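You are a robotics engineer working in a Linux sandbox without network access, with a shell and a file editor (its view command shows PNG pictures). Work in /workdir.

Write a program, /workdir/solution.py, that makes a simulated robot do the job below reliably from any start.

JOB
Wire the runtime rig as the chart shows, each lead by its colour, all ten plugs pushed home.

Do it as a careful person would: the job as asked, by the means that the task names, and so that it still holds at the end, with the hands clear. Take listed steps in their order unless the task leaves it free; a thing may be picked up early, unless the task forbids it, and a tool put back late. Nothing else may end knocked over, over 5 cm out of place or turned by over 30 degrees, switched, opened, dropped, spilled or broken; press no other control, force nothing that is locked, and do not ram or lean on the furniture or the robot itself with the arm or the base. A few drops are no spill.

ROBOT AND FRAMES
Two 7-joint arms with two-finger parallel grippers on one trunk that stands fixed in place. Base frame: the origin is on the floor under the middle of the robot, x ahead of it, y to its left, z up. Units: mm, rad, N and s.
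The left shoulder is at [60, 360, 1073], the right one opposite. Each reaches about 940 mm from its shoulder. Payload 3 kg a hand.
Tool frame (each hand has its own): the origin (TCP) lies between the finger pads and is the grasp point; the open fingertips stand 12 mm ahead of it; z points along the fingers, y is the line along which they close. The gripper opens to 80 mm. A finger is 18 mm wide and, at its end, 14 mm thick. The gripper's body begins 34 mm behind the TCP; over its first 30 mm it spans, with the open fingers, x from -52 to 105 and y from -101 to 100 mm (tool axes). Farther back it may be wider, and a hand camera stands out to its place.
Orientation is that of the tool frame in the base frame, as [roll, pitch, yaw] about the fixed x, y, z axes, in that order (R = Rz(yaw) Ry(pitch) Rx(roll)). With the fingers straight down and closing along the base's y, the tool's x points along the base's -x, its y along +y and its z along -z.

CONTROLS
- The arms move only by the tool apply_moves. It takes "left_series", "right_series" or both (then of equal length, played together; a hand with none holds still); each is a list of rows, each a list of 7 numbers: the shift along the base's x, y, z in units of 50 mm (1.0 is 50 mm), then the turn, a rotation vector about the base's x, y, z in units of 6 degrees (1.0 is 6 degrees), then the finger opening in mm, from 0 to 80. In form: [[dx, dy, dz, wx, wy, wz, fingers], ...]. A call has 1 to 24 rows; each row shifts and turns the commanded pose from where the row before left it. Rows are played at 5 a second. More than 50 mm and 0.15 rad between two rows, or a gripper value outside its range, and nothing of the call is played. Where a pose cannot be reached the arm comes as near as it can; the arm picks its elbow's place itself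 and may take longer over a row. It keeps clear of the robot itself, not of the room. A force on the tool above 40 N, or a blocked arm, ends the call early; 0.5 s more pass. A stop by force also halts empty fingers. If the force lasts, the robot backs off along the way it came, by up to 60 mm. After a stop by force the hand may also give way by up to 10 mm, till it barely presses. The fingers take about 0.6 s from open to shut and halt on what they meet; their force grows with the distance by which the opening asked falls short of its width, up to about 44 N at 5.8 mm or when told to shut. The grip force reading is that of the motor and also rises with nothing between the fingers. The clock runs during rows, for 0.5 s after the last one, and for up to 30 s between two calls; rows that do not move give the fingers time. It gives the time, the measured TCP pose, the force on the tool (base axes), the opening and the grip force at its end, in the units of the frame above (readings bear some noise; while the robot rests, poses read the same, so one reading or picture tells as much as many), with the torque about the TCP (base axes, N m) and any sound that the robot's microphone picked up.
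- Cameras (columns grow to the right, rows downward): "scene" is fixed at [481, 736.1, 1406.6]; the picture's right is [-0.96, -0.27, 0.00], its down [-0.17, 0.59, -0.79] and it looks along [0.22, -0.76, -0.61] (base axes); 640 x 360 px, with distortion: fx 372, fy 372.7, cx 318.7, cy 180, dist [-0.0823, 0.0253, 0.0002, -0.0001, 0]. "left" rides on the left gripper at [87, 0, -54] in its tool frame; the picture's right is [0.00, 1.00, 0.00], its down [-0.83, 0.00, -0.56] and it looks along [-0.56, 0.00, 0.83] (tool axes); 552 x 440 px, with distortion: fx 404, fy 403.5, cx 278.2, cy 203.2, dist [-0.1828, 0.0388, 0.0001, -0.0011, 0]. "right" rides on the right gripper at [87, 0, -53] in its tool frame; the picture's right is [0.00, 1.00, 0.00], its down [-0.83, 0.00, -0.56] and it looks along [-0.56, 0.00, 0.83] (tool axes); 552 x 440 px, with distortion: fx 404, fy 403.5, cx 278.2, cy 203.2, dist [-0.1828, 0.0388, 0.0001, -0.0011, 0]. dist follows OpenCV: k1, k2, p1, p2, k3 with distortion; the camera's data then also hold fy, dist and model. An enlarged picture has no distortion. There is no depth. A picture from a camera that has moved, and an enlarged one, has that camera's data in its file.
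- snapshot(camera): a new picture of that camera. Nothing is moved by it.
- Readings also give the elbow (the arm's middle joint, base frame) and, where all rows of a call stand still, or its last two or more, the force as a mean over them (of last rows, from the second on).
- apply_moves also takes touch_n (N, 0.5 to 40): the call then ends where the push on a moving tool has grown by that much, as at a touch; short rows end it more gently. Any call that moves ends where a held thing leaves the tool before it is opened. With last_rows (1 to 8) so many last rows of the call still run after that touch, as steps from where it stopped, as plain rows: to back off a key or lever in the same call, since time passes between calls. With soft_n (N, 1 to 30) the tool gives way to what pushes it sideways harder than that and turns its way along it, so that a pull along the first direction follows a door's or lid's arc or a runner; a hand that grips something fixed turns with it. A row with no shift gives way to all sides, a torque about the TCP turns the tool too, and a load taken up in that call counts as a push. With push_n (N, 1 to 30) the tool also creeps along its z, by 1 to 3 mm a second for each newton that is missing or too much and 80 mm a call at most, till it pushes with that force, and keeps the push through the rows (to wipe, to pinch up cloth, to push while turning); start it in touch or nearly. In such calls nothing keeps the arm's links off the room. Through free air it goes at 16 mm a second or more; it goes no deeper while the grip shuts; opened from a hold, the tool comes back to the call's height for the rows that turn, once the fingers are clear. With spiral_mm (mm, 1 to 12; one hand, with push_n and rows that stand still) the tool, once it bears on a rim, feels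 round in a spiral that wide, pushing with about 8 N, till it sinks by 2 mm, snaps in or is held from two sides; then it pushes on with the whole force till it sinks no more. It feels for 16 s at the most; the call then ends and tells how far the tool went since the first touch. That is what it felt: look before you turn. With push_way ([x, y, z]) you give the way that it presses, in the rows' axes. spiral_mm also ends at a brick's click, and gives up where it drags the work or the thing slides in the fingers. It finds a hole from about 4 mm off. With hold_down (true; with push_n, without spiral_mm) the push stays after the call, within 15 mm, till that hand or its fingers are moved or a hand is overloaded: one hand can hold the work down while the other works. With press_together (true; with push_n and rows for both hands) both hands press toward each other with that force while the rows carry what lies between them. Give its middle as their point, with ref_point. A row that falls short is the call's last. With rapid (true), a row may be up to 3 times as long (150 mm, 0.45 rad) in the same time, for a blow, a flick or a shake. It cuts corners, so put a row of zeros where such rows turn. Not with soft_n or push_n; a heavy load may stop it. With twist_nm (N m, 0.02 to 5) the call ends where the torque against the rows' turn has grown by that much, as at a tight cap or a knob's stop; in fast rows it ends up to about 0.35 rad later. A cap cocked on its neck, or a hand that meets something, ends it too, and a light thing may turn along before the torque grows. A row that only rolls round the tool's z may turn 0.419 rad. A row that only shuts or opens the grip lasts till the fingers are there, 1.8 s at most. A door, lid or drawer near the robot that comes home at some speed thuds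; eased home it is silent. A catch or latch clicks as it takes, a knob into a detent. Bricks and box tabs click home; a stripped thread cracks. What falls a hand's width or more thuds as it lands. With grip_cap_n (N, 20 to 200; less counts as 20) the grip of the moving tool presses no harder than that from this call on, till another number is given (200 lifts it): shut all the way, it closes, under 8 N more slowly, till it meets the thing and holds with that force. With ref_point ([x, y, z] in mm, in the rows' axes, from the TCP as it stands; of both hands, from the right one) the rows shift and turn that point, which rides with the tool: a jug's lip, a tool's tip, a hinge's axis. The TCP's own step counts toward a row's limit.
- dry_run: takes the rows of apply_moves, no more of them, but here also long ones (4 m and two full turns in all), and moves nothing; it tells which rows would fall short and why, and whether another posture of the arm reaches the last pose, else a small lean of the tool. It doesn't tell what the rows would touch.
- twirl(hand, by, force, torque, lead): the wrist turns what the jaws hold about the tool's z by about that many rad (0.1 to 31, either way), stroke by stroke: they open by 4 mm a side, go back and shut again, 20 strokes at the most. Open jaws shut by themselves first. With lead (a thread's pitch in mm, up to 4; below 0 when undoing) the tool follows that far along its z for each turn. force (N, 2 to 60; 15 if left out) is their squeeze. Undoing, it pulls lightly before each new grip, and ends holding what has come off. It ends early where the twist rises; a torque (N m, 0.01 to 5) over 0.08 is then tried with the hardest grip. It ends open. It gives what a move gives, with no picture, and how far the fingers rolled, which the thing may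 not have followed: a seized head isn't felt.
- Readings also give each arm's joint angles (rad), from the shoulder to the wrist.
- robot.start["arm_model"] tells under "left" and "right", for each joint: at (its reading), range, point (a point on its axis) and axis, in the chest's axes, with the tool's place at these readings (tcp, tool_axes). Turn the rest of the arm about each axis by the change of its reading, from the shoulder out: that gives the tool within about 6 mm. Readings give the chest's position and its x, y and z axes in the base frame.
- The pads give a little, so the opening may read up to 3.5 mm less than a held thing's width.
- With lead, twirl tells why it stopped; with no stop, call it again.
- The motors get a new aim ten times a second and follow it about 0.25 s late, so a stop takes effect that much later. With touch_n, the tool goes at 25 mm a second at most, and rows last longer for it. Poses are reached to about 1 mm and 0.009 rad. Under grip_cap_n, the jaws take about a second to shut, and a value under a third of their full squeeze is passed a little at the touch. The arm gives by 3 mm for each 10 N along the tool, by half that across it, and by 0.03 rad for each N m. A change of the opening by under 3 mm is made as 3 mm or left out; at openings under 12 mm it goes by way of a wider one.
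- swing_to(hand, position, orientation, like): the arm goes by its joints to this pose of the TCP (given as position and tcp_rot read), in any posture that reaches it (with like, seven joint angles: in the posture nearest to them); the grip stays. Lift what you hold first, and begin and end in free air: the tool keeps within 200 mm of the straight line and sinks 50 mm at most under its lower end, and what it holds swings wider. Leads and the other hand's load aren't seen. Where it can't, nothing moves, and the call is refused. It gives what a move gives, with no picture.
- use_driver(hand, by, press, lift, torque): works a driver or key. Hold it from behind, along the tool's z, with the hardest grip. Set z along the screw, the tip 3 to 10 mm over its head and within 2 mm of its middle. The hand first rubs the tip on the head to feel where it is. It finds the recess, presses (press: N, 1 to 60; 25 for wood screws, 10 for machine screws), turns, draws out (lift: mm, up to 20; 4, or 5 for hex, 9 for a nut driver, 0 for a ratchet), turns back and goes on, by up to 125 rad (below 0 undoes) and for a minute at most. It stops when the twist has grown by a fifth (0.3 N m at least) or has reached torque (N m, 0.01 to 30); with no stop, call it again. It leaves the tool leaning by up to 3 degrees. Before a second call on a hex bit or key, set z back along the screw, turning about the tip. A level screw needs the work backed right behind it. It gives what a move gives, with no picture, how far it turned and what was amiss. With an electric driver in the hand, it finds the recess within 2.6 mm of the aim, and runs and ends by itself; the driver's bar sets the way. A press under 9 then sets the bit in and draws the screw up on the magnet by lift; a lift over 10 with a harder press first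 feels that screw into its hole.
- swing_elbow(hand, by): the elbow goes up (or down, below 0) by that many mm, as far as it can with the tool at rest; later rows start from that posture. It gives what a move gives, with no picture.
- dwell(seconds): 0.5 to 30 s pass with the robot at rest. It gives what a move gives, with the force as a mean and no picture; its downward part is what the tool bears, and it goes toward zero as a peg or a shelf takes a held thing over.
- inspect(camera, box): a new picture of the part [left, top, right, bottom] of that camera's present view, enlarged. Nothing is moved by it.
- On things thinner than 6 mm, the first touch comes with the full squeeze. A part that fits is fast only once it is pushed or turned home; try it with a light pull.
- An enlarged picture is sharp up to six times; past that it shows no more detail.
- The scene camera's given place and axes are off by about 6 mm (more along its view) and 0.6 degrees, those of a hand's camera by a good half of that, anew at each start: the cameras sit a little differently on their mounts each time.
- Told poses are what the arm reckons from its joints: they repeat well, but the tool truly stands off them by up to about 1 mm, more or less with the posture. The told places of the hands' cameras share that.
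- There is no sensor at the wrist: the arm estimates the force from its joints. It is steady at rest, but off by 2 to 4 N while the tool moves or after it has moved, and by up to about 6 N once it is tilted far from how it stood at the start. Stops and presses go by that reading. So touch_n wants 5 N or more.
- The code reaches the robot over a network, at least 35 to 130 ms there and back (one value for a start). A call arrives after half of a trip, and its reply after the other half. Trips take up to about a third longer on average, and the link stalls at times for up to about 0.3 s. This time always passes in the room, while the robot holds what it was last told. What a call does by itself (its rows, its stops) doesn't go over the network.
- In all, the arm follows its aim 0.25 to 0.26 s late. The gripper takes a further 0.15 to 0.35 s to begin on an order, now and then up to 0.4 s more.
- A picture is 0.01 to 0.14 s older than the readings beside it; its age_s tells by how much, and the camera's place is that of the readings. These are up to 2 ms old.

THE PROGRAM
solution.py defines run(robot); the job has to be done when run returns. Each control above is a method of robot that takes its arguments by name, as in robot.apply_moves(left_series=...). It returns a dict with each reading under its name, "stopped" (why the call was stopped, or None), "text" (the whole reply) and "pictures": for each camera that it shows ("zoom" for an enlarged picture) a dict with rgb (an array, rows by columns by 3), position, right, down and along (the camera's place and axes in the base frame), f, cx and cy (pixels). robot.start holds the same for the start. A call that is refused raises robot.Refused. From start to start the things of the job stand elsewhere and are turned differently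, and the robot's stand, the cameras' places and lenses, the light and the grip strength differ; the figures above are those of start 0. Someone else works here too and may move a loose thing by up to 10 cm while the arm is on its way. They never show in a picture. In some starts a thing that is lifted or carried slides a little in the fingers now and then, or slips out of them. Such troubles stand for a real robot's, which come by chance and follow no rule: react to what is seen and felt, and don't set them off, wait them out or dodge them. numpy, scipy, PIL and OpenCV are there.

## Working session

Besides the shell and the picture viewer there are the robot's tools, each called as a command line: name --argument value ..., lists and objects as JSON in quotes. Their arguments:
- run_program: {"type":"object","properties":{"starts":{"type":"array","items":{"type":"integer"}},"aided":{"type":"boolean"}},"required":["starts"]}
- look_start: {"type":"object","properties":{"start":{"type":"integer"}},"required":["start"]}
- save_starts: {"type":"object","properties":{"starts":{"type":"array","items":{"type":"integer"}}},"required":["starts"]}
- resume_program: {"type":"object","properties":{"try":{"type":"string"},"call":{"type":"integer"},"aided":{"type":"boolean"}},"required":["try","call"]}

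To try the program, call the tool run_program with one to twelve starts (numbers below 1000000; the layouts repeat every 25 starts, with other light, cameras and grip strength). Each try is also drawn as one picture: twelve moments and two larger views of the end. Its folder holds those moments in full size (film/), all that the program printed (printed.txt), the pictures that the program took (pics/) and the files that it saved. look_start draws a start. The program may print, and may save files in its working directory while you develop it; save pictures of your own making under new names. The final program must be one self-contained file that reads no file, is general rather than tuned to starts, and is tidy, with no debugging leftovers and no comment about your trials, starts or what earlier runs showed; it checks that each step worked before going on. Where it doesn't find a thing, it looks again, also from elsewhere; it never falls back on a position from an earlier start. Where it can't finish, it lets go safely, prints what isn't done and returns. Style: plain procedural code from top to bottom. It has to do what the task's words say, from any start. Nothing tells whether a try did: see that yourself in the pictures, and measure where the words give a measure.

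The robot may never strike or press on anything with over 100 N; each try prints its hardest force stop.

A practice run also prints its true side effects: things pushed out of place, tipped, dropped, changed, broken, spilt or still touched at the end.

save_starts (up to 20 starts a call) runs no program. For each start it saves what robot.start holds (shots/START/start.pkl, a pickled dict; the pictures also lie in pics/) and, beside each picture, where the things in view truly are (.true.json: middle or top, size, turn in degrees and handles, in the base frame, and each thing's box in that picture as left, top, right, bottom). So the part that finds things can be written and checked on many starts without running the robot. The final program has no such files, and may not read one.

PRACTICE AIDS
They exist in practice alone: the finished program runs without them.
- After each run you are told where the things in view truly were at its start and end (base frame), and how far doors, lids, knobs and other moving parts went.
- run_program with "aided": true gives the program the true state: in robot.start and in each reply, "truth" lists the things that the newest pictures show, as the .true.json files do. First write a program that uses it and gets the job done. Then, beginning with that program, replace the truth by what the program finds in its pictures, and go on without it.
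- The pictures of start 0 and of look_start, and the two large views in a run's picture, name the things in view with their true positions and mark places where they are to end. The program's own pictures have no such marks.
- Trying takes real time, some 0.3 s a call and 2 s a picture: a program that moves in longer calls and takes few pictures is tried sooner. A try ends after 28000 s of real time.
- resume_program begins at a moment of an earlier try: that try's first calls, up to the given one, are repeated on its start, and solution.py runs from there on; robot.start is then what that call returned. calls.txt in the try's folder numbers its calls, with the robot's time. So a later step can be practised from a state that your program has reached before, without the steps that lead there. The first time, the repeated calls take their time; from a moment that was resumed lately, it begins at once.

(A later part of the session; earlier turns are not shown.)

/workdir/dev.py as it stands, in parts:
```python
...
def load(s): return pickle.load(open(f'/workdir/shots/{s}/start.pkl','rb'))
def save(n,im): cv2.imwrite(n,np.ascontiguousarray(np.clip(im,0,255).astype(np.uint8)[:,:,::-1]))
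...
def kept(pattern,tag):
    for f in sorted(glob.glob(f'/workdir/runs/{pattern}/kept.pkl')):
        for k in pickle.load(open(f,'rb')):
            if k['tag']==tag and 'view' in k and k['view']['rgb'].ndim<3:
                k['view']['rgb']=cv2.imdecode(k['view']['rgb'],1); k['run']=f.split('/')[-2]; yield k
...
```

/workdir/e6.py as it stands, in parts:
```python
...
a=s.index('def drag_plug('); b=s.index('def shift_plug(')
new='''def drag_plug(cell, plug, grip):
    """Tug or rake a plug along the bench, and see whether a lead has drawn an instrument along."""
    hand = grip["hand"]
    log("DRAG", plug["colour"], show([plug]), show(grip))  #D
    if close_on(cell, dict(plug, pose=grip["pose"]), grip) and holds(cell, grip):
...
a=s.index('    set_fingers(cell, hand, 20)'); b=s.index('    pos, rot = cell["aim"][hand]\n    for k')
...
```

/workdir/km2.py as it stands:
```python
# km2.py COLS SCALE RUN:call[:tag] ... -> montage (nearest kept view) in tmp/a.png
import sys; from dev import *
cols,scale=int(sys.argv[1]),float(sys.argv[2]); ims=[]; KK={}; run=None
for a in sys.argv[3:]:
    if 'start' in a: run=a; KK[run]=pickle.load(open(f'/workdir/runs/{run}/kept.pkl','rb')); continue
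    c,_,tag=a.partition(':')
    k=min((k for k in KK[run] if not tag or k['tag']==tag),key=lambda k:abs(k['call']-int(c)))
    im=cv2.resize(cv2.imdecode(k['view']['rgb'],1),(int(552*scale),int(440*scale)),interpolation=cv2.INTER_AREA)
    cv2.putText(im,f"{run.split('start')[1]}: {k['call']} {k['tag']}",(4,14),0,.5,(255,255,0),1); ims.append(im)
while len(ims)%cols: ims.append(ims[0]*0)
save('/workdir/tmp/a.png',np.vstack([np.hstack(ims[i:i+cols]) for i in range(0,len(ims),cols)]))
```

View /workdir/tmp/a.png

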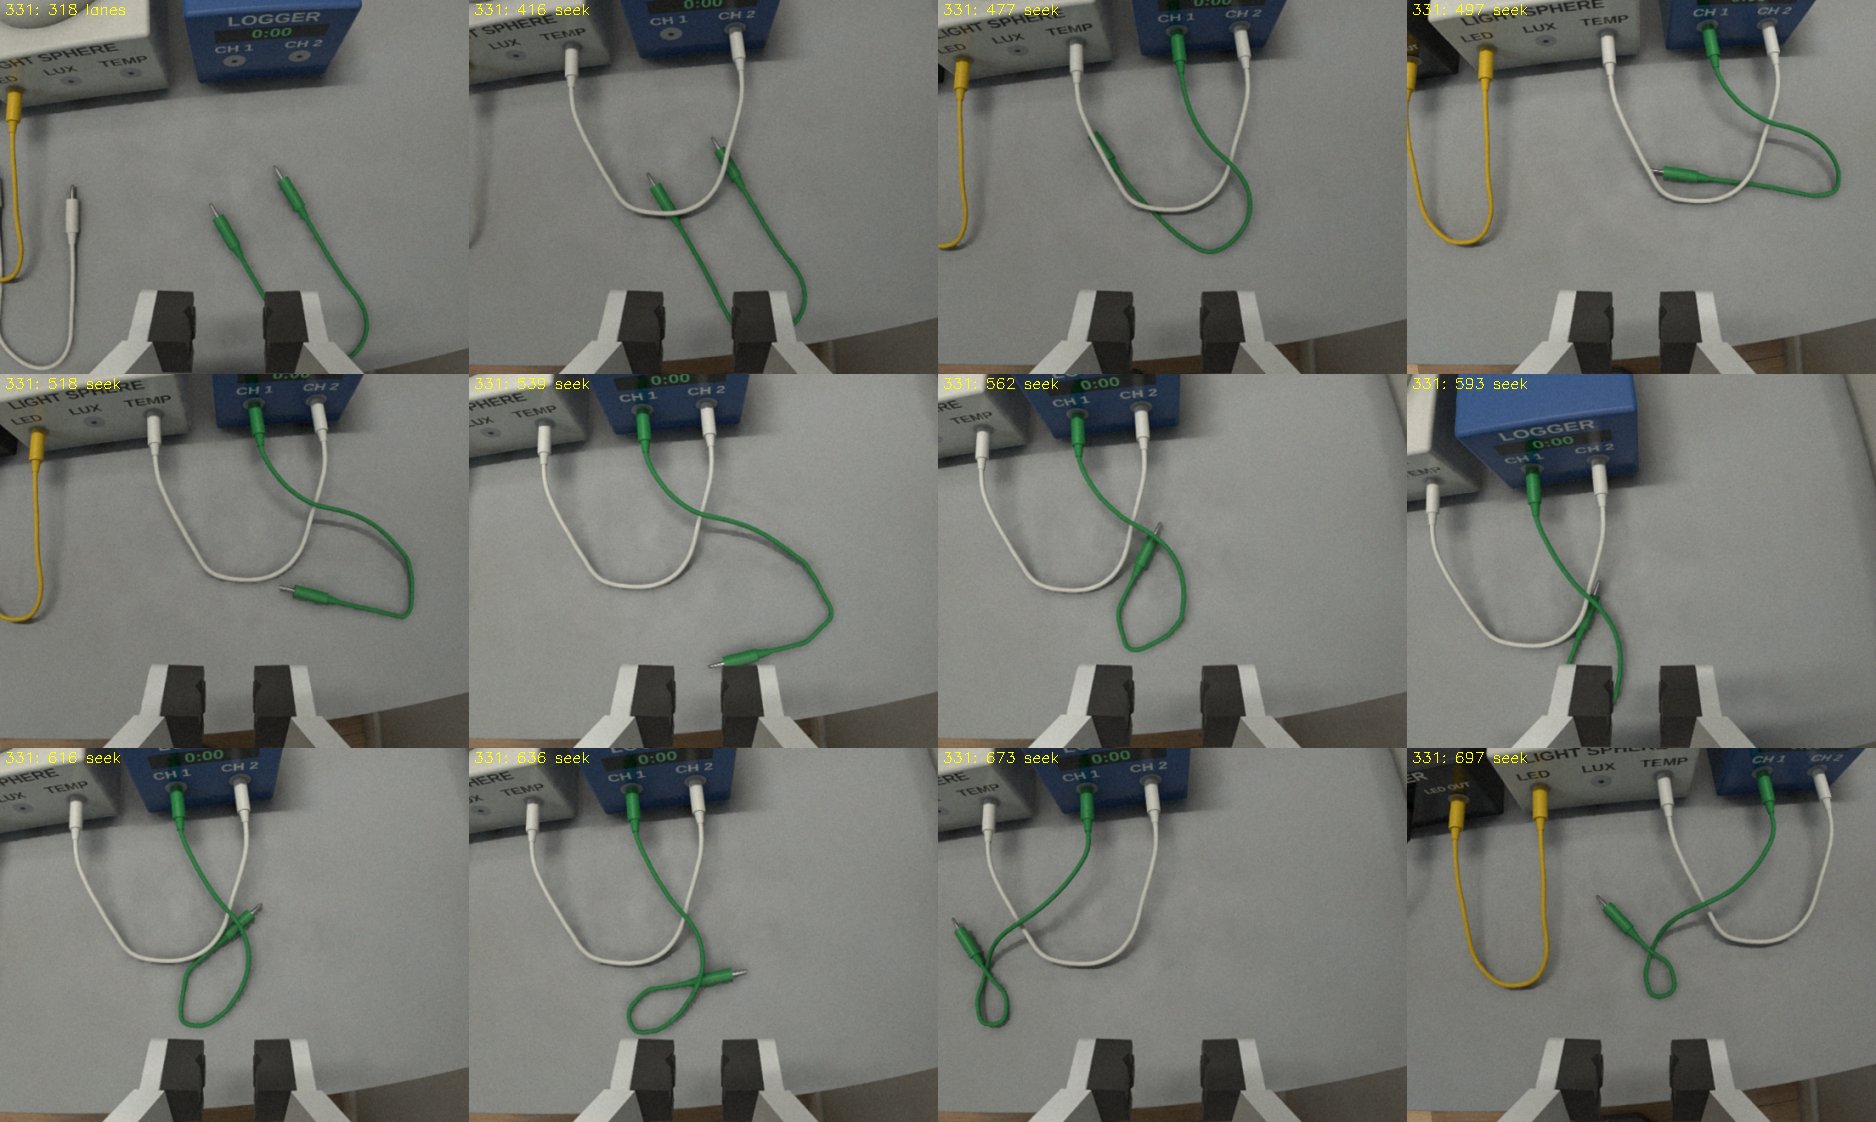

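```bash
cd /workdir && cat > t68.py <<'EOF'
# montage per layout: the kept view with TAG for COLOUR (index N), latest run of each layout
import sys; from dev import *
tag,colour,n=sys.argv[1],sys.argv[2],int(sys.argv[3])
best={}
for f in sorted(glob.glob('runs/0[2-9]*/kept.pkl')):
    r=f.split('/')[1]
    if r[:3] in ('025','026','029','033','034','035','037','038','020','021','022','023'): continue
    best[int(r.split('start')[1])%25]=f
ims=[]
for l in range(25):
    K=[k for k in pickle.load(open(best[l],'rb')) if k['tag']==tag and k.get('colour')==colour]
    k=K[min(n,len(K)-1)] if n>=0 else K[n]
    im=cv2.imdecode(k['view']['rgb'],1)[:400]
    im=cv2.resize(im,(372,270),interpolation=cv2.INTER_AREA)
    cv2.putText(im,f"{l} {best[l].split('/')[1]}:{k['call']}",(4,14),0,.5,(255,255,0),1); ims.append(im)
save('tmp/a.png',np.vstack([np.hstack(ims[i:i+5]) for i in range(0,25,5)]))
EOF
python3 t68.py lanes white 0
```

```text
(no output)
```

View /workdir/tmp/a.png

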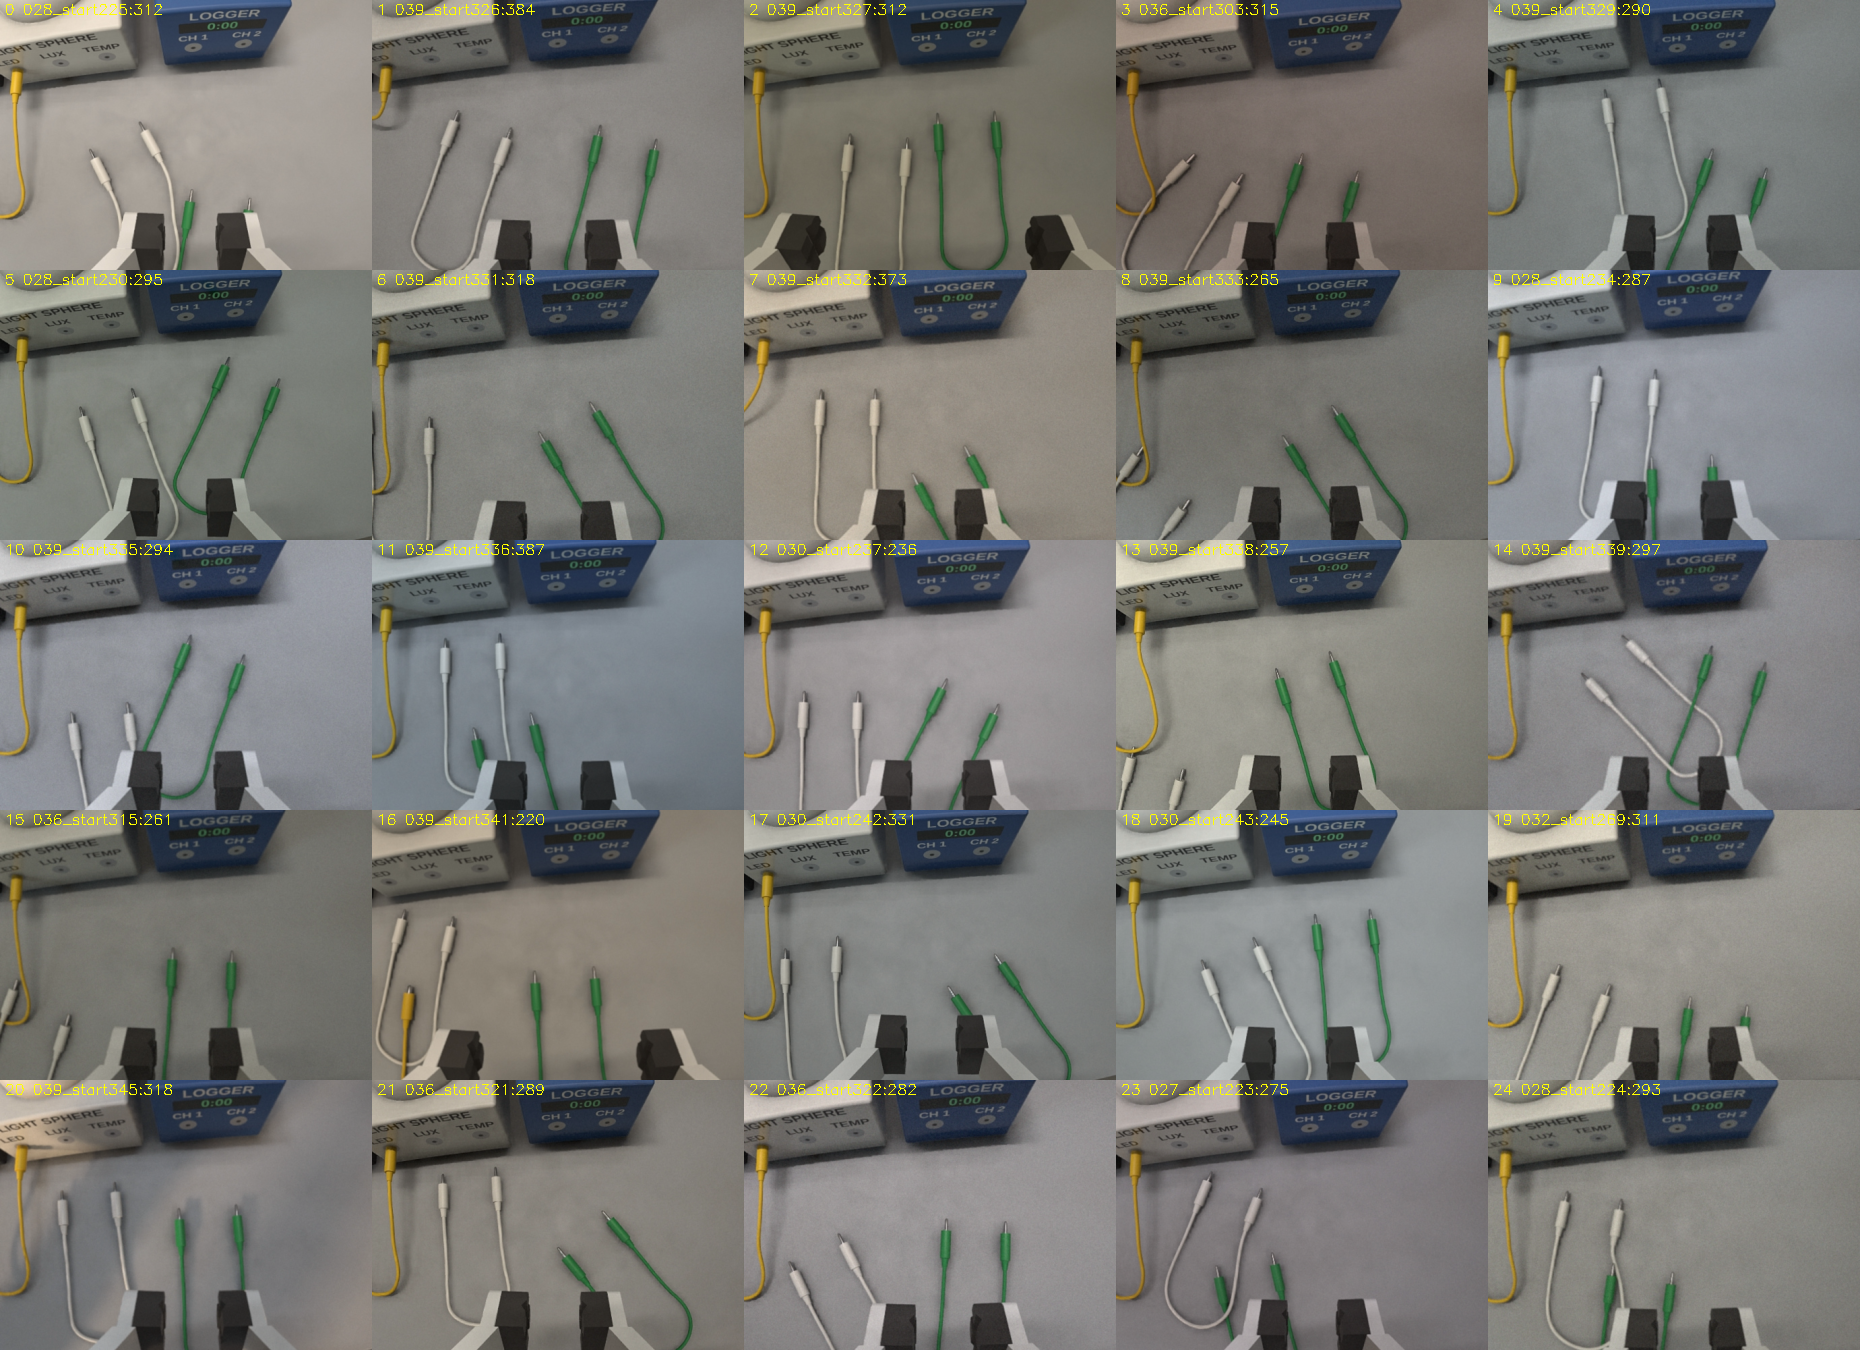

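```bash
cd /workdir && cat > t68.py <<'EOF'
# montage per layout: first kept seek view for COLOUR with N of its plugs in; t68.py COLOUR N [glob]
import sys; from dev import *
colour,n=sys.argv[1],int(sys.argv[2])
best={}
for f in sorted(glob.glob('runs/%s/kept.pkl'%(sys.argv[3] if len(sys.argv)>3 else '0[2-9]*'))):
    r=f.split('/')[1]
    if r[:3] in ('025','026','029','033','034','035','037','038','020','021','022','023'): continue
    best[int(r.split('start')[1])%25]=f
ims=[]
for l in sorted(best):
    K=[k for k in pickle.load(open(best[l],'rb')) if k['tag']=='seek' and k.get('colour')==colour and list(k['cell']['plugged'].values()).count(colour)==n]
    if not K: continue
    k=K[0]
    im=cv2.imdecode(k['view']['rgb'],1)[:400]
    im=cv2.resize(im,(372,270),interpolation=cv2.INTER_AREA)
    cv2.putText(im,f"{l} {best[l].split('/')[1]}:{k['call']}",(4,14),0,.5,(255,255,0),1); ims.append(im)
while len(ims)%5: ims.append(ims[0]*0)
save('tmp/a.png',np.vstack([np.hstack(ims[i:i+5]) for i in range(0,len(ims),5)]))
EOF
python3 t68.py green 0 && cp tmp/a.png tmp/b.png && python3 t68.py green 1
```

```text
(no output)
```

View /workdir/tmp/b.png

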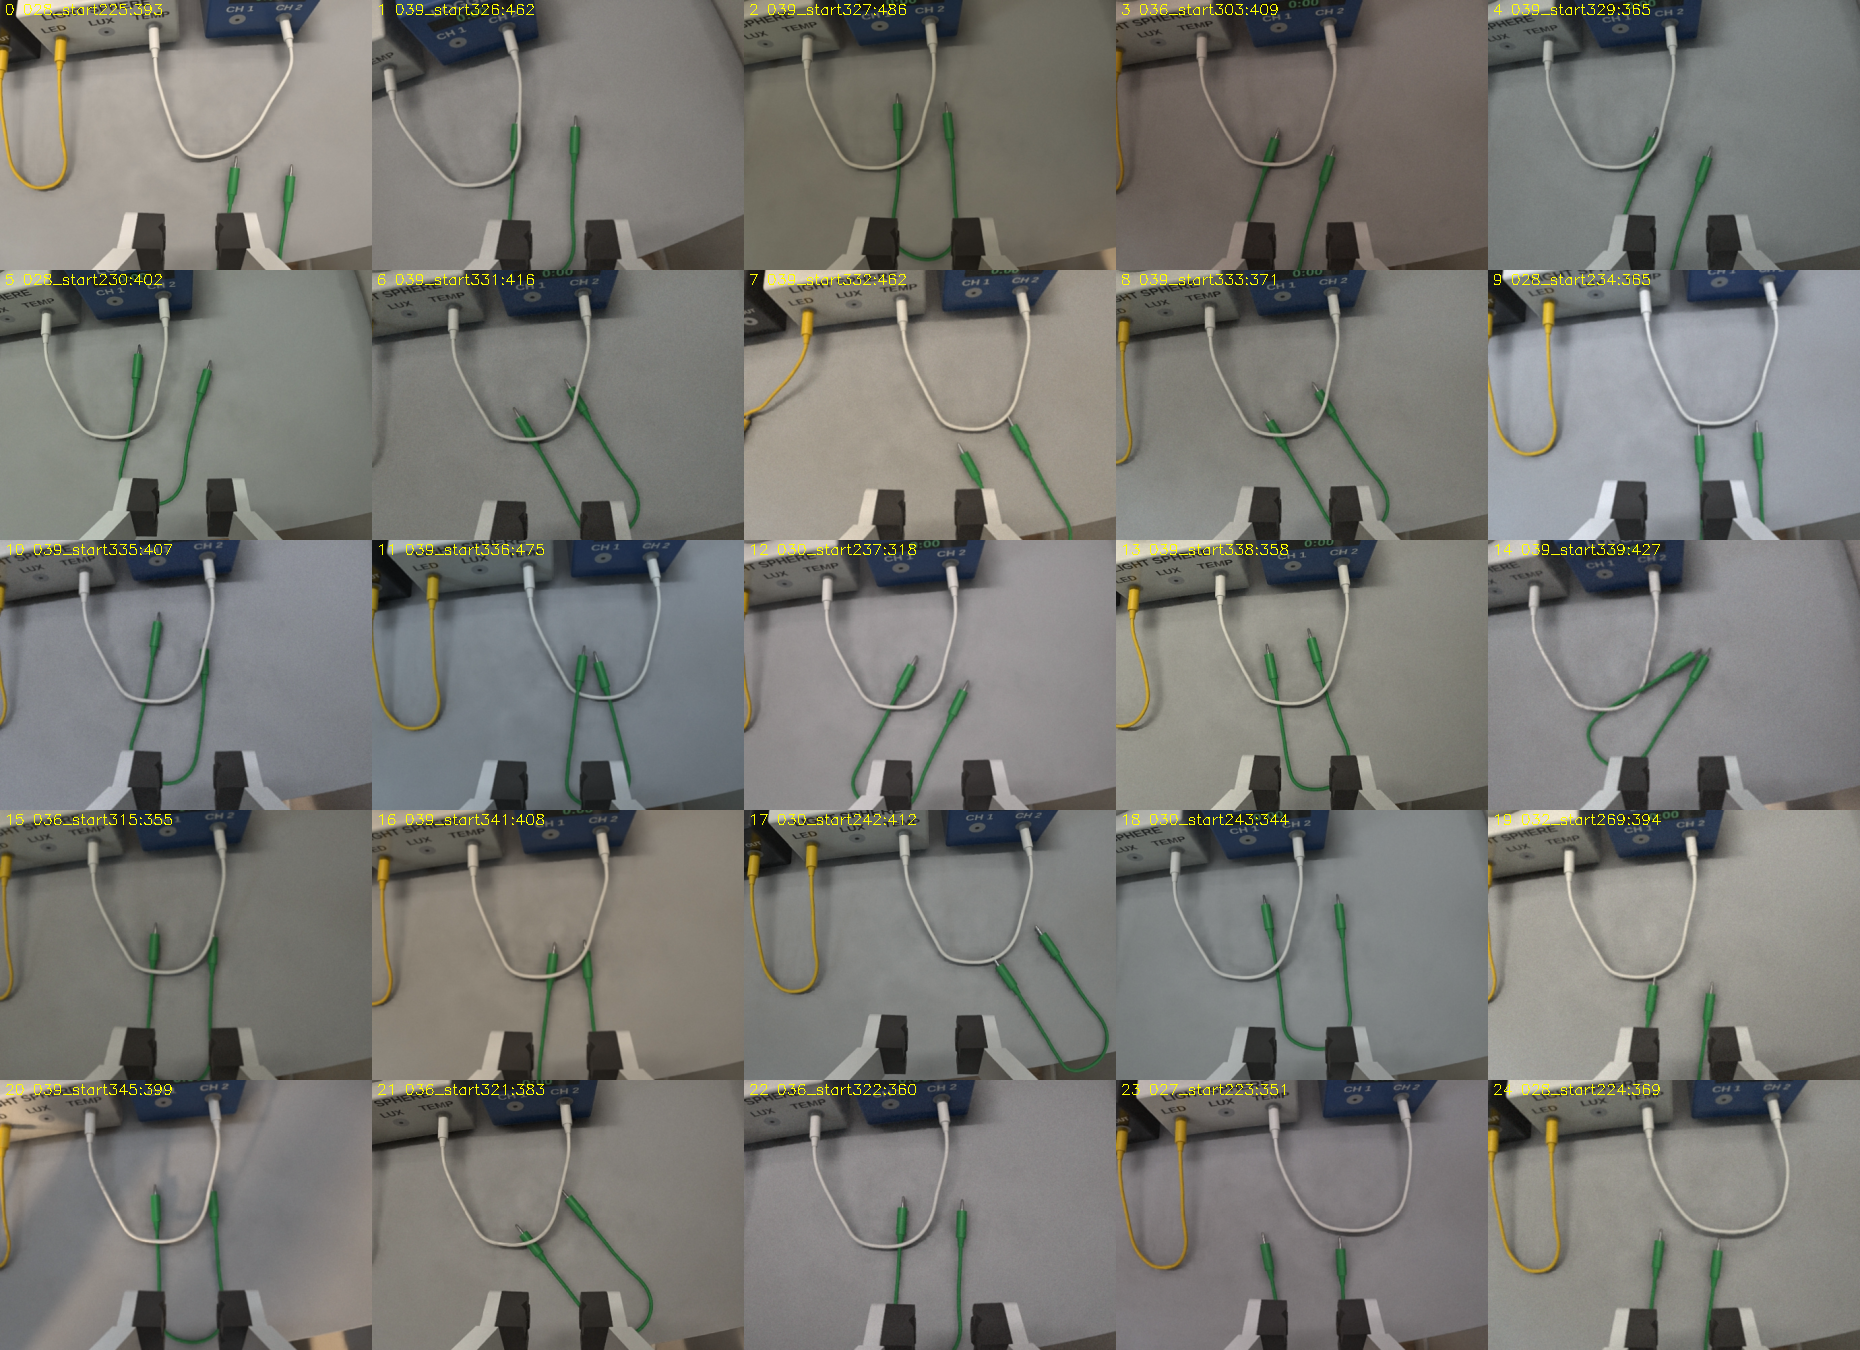

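View /workdir/tmp/a.png

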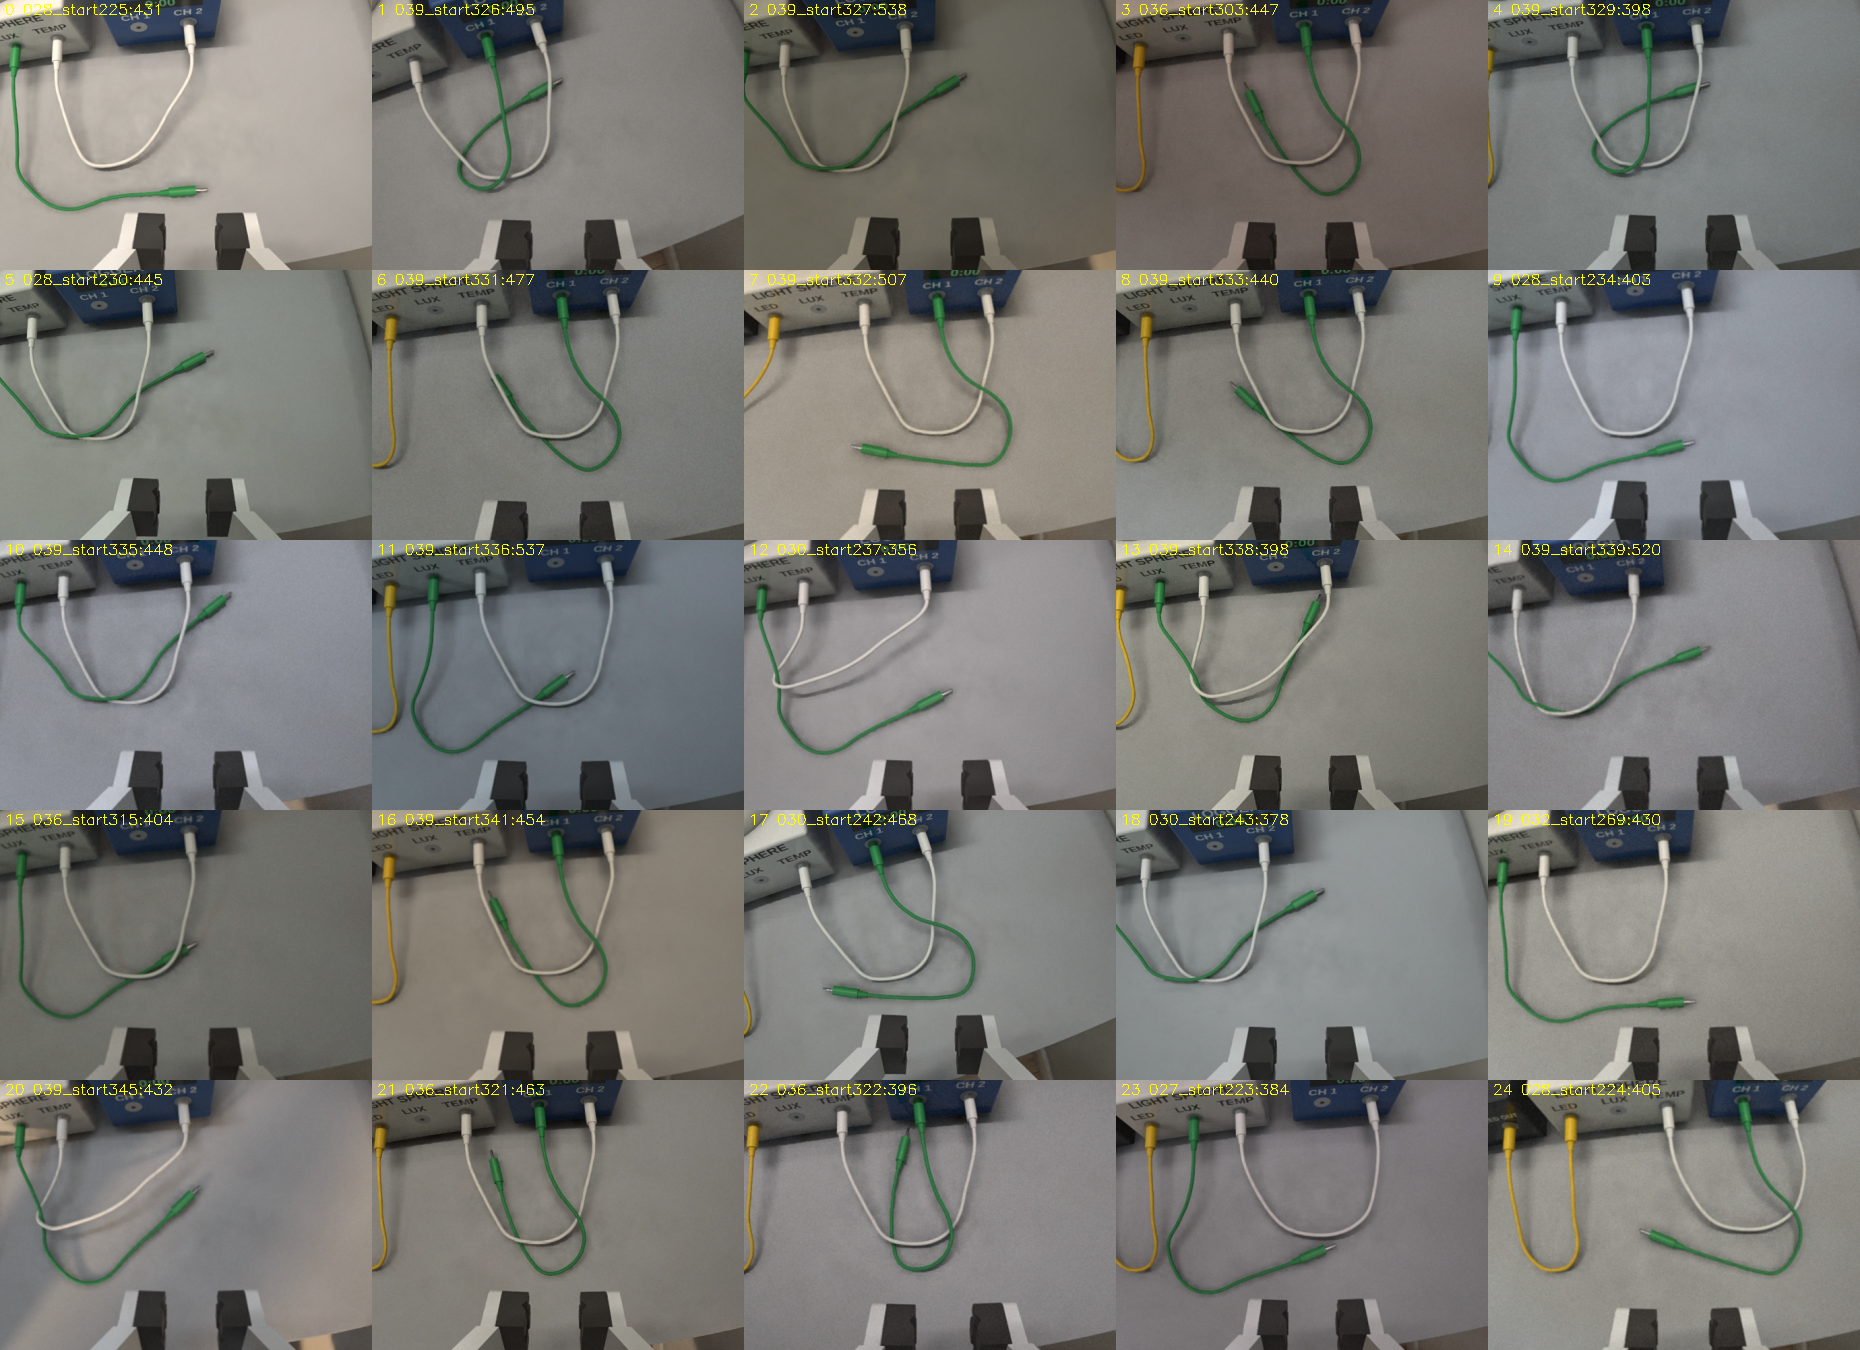

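```bash
cd /workdir && python3 t68.py black 0 && cp tmp/a.png tmp/b.png && python3 t68.py yellow 0
```

```text
(no output)
```

View /workdir/tmp/b.png

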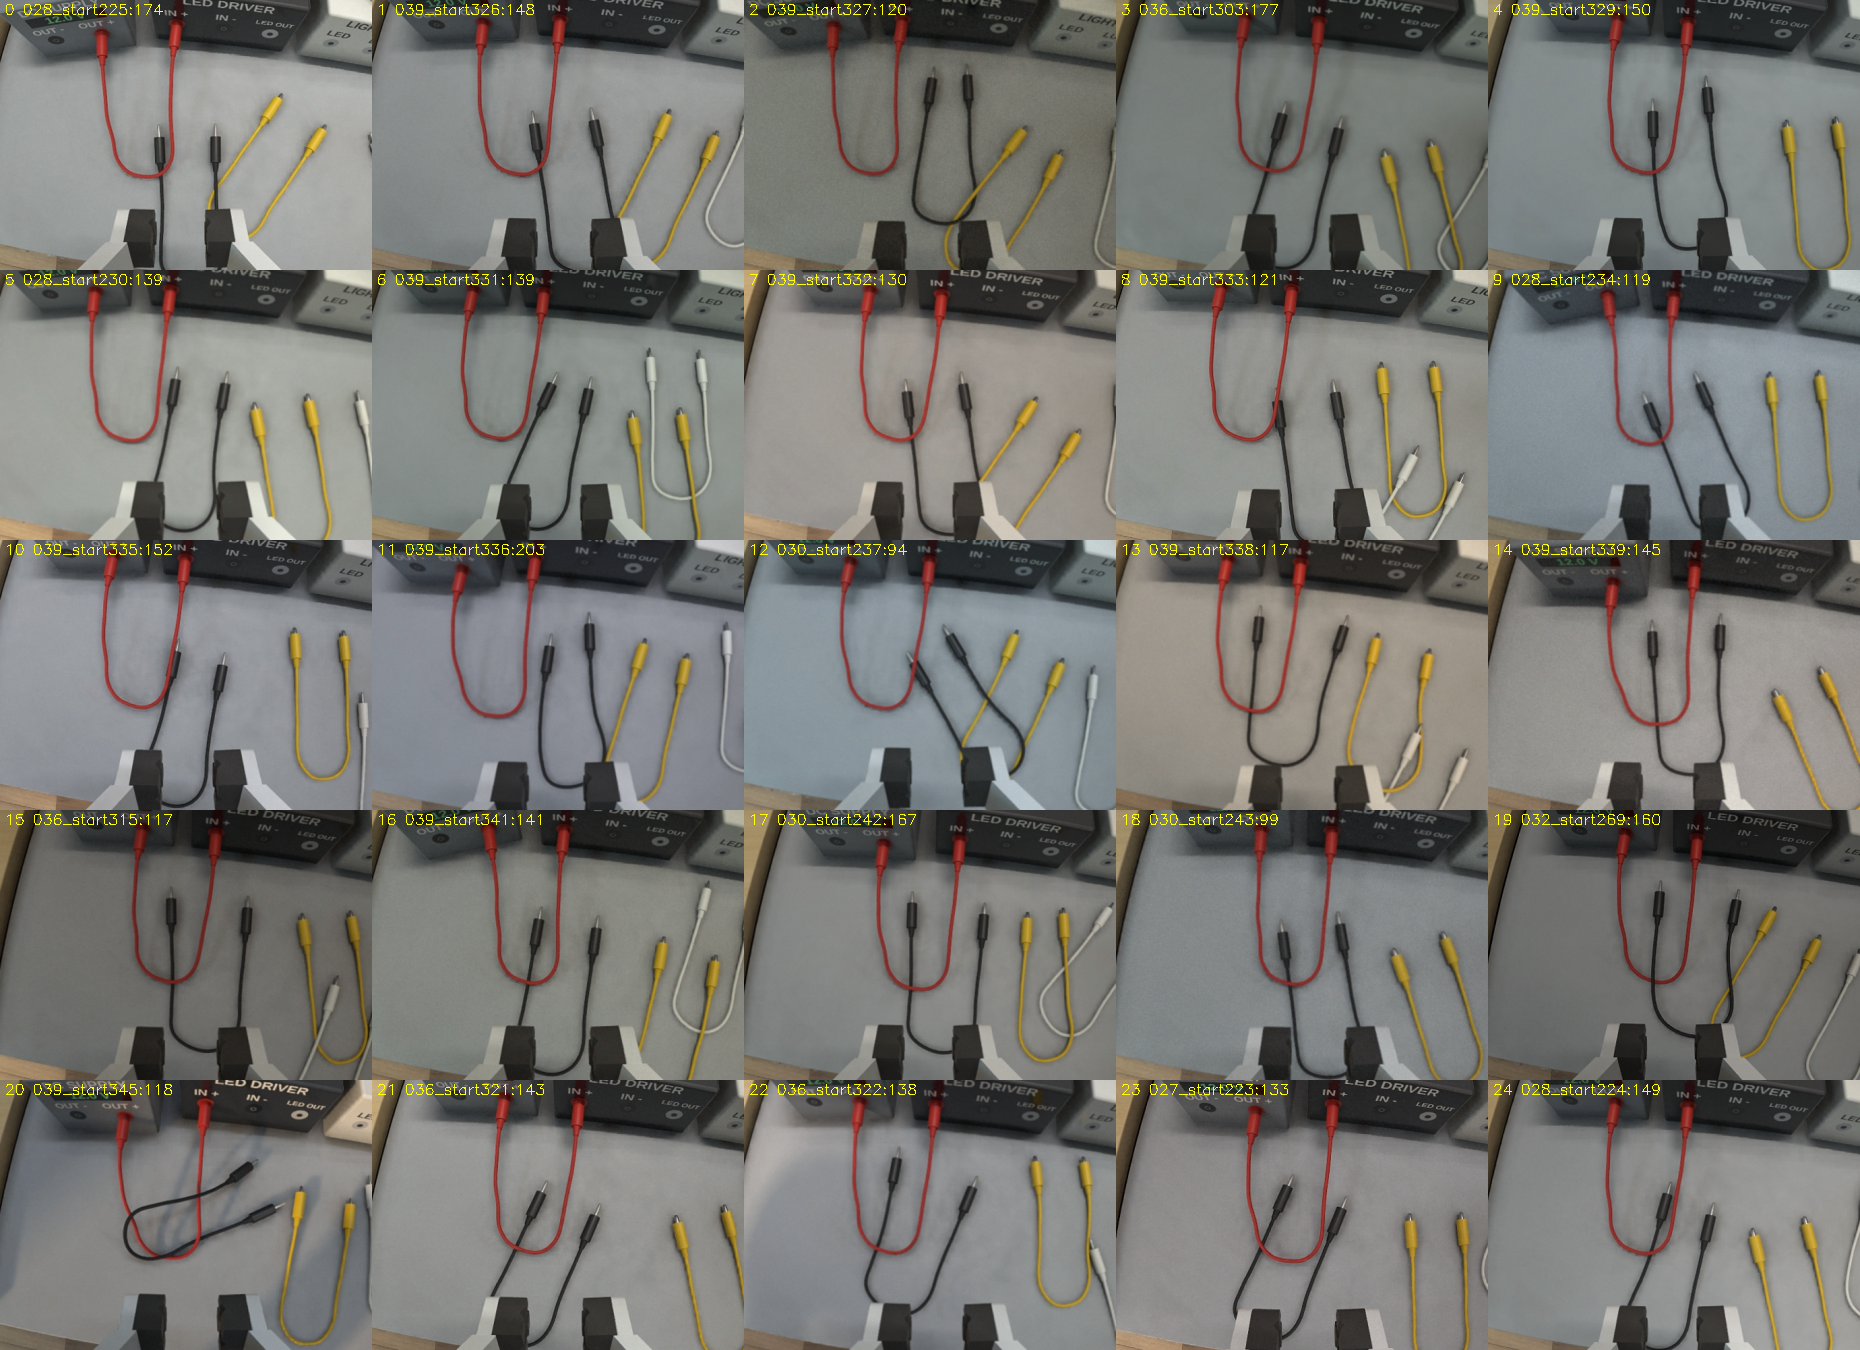

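View /workdir/tmp/a.png

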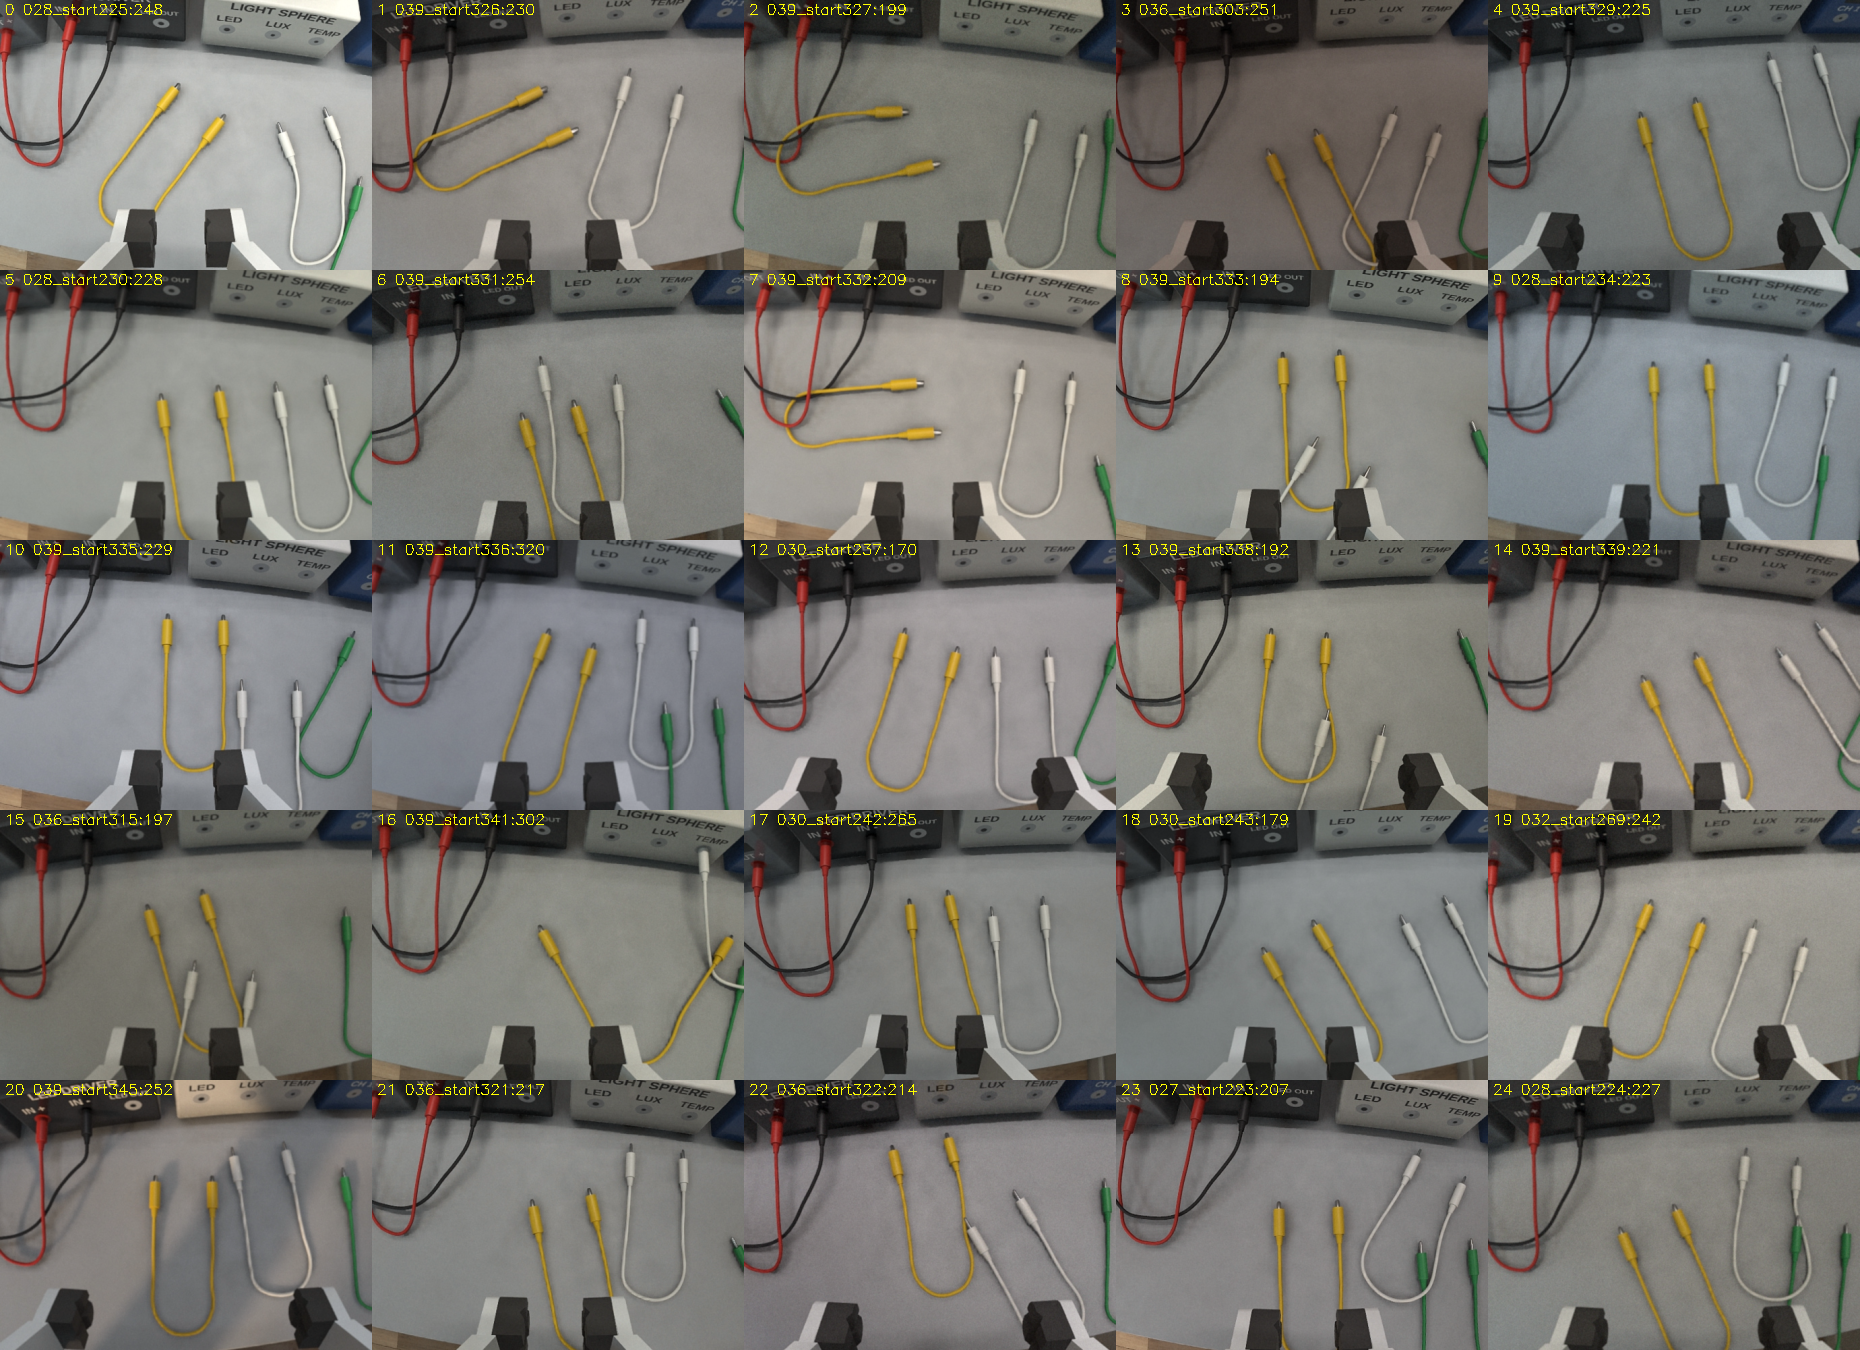

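```bash
cd /workdir && python3 km2.py 5 0.67 039_start326 60:lanes 185:seek 230:seek 265:seek 290:seek 039_start327 50:lanes 160:seek 199:seek 235:seek 255:seek 039_start332 50:lanes 168:seek 209:seek 245:seek 275:seek && for r in 039_start326 039_start327 039_start332; do echo $r; grep -E "plan yellow" runs/$r/log.txt | head -4 | cut -c1-220; done; ls runs/039_start332
```

```text
039_start326
[230] plan yellow ('driver', 'LED OUT') 0.0 [[666.0, -112.9, -69.1, 84.9]] None
[230] plan yellow ('sphere', 'LED') 10.6 [[615.0, -142.4, -70.3, 93.2]] {'tilt': 0.77, 'back': 23.0, 'skew': 0.17, 'opening': 27.86, 'cost': 1.55, 'roll': 0.0, 'hand': 'right'}
[261] plan yellow ('driver', 'LED OUT') 0.0 [[700.9, -100.7, -77.9, 85.6]] None
[281] plan yellow ('driver', 'LED OUT') 0.0 [[640.2, -107.5, -107.5, 79.4]] None
039_start327
[199] plan yellow ('driver', 'LED OUT') 0.0 [[692.9, 64.9, -83.0, 87.7]] None
[199] plan yellow ('sphere', 'LED') 11.5 [[632.4, 22.8, -69.6, 92.7]] {'tilt': 0.77, 'back': 23.0, 'skew': 0.0, 'opening': 24.5, 'cost': 0.09, 'roll': 0.0, 'hand': 'left'}
[230] plan yellow ('driver', 'LED OUT') 0.0 [[742.2, 87.8, -52.8, 88.9]] None
[250] plan yellow ('driver', 'LED OUT') 0.0 [[676.6, 153.4, 46.9, 80.5]] {'tilt': 0.77, 'back': 26.0, 'skew': 0.0, 'opening': 18.5, 'cost': 46.51, 'roll': 0.0, 'hand': 'left'}
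039_start332
[209] plan yellow ('driver', 'LED OUT') 0.0 [[689.0, 72.0, -79.2, 89.8]] None
[209] plan yellow ('sphere', 'LED') 12 [[633.9, 46.1, -78.9, 92.6]] {'tilt': 0.66, 'back': 23.0, 'skew': 0.0, 'opening': 24.5, 'cost': 1.32, 'roll': 0.0, 'hand': 'right'}
[242] plan yellow ('driver', 'LED OUT') 0.0 [[740.1, 79.1, -66.5, 88.6]] None
[268] plan yellow ('driver', 'LED OUT') 0.0 [[698.1, 75.1, -91.3, 87.5]] None
calls.txt
cells.pkl
film
film.png
kept.pkl
log.txt
pics
printed.txt
solution.py
trace.pkl
```

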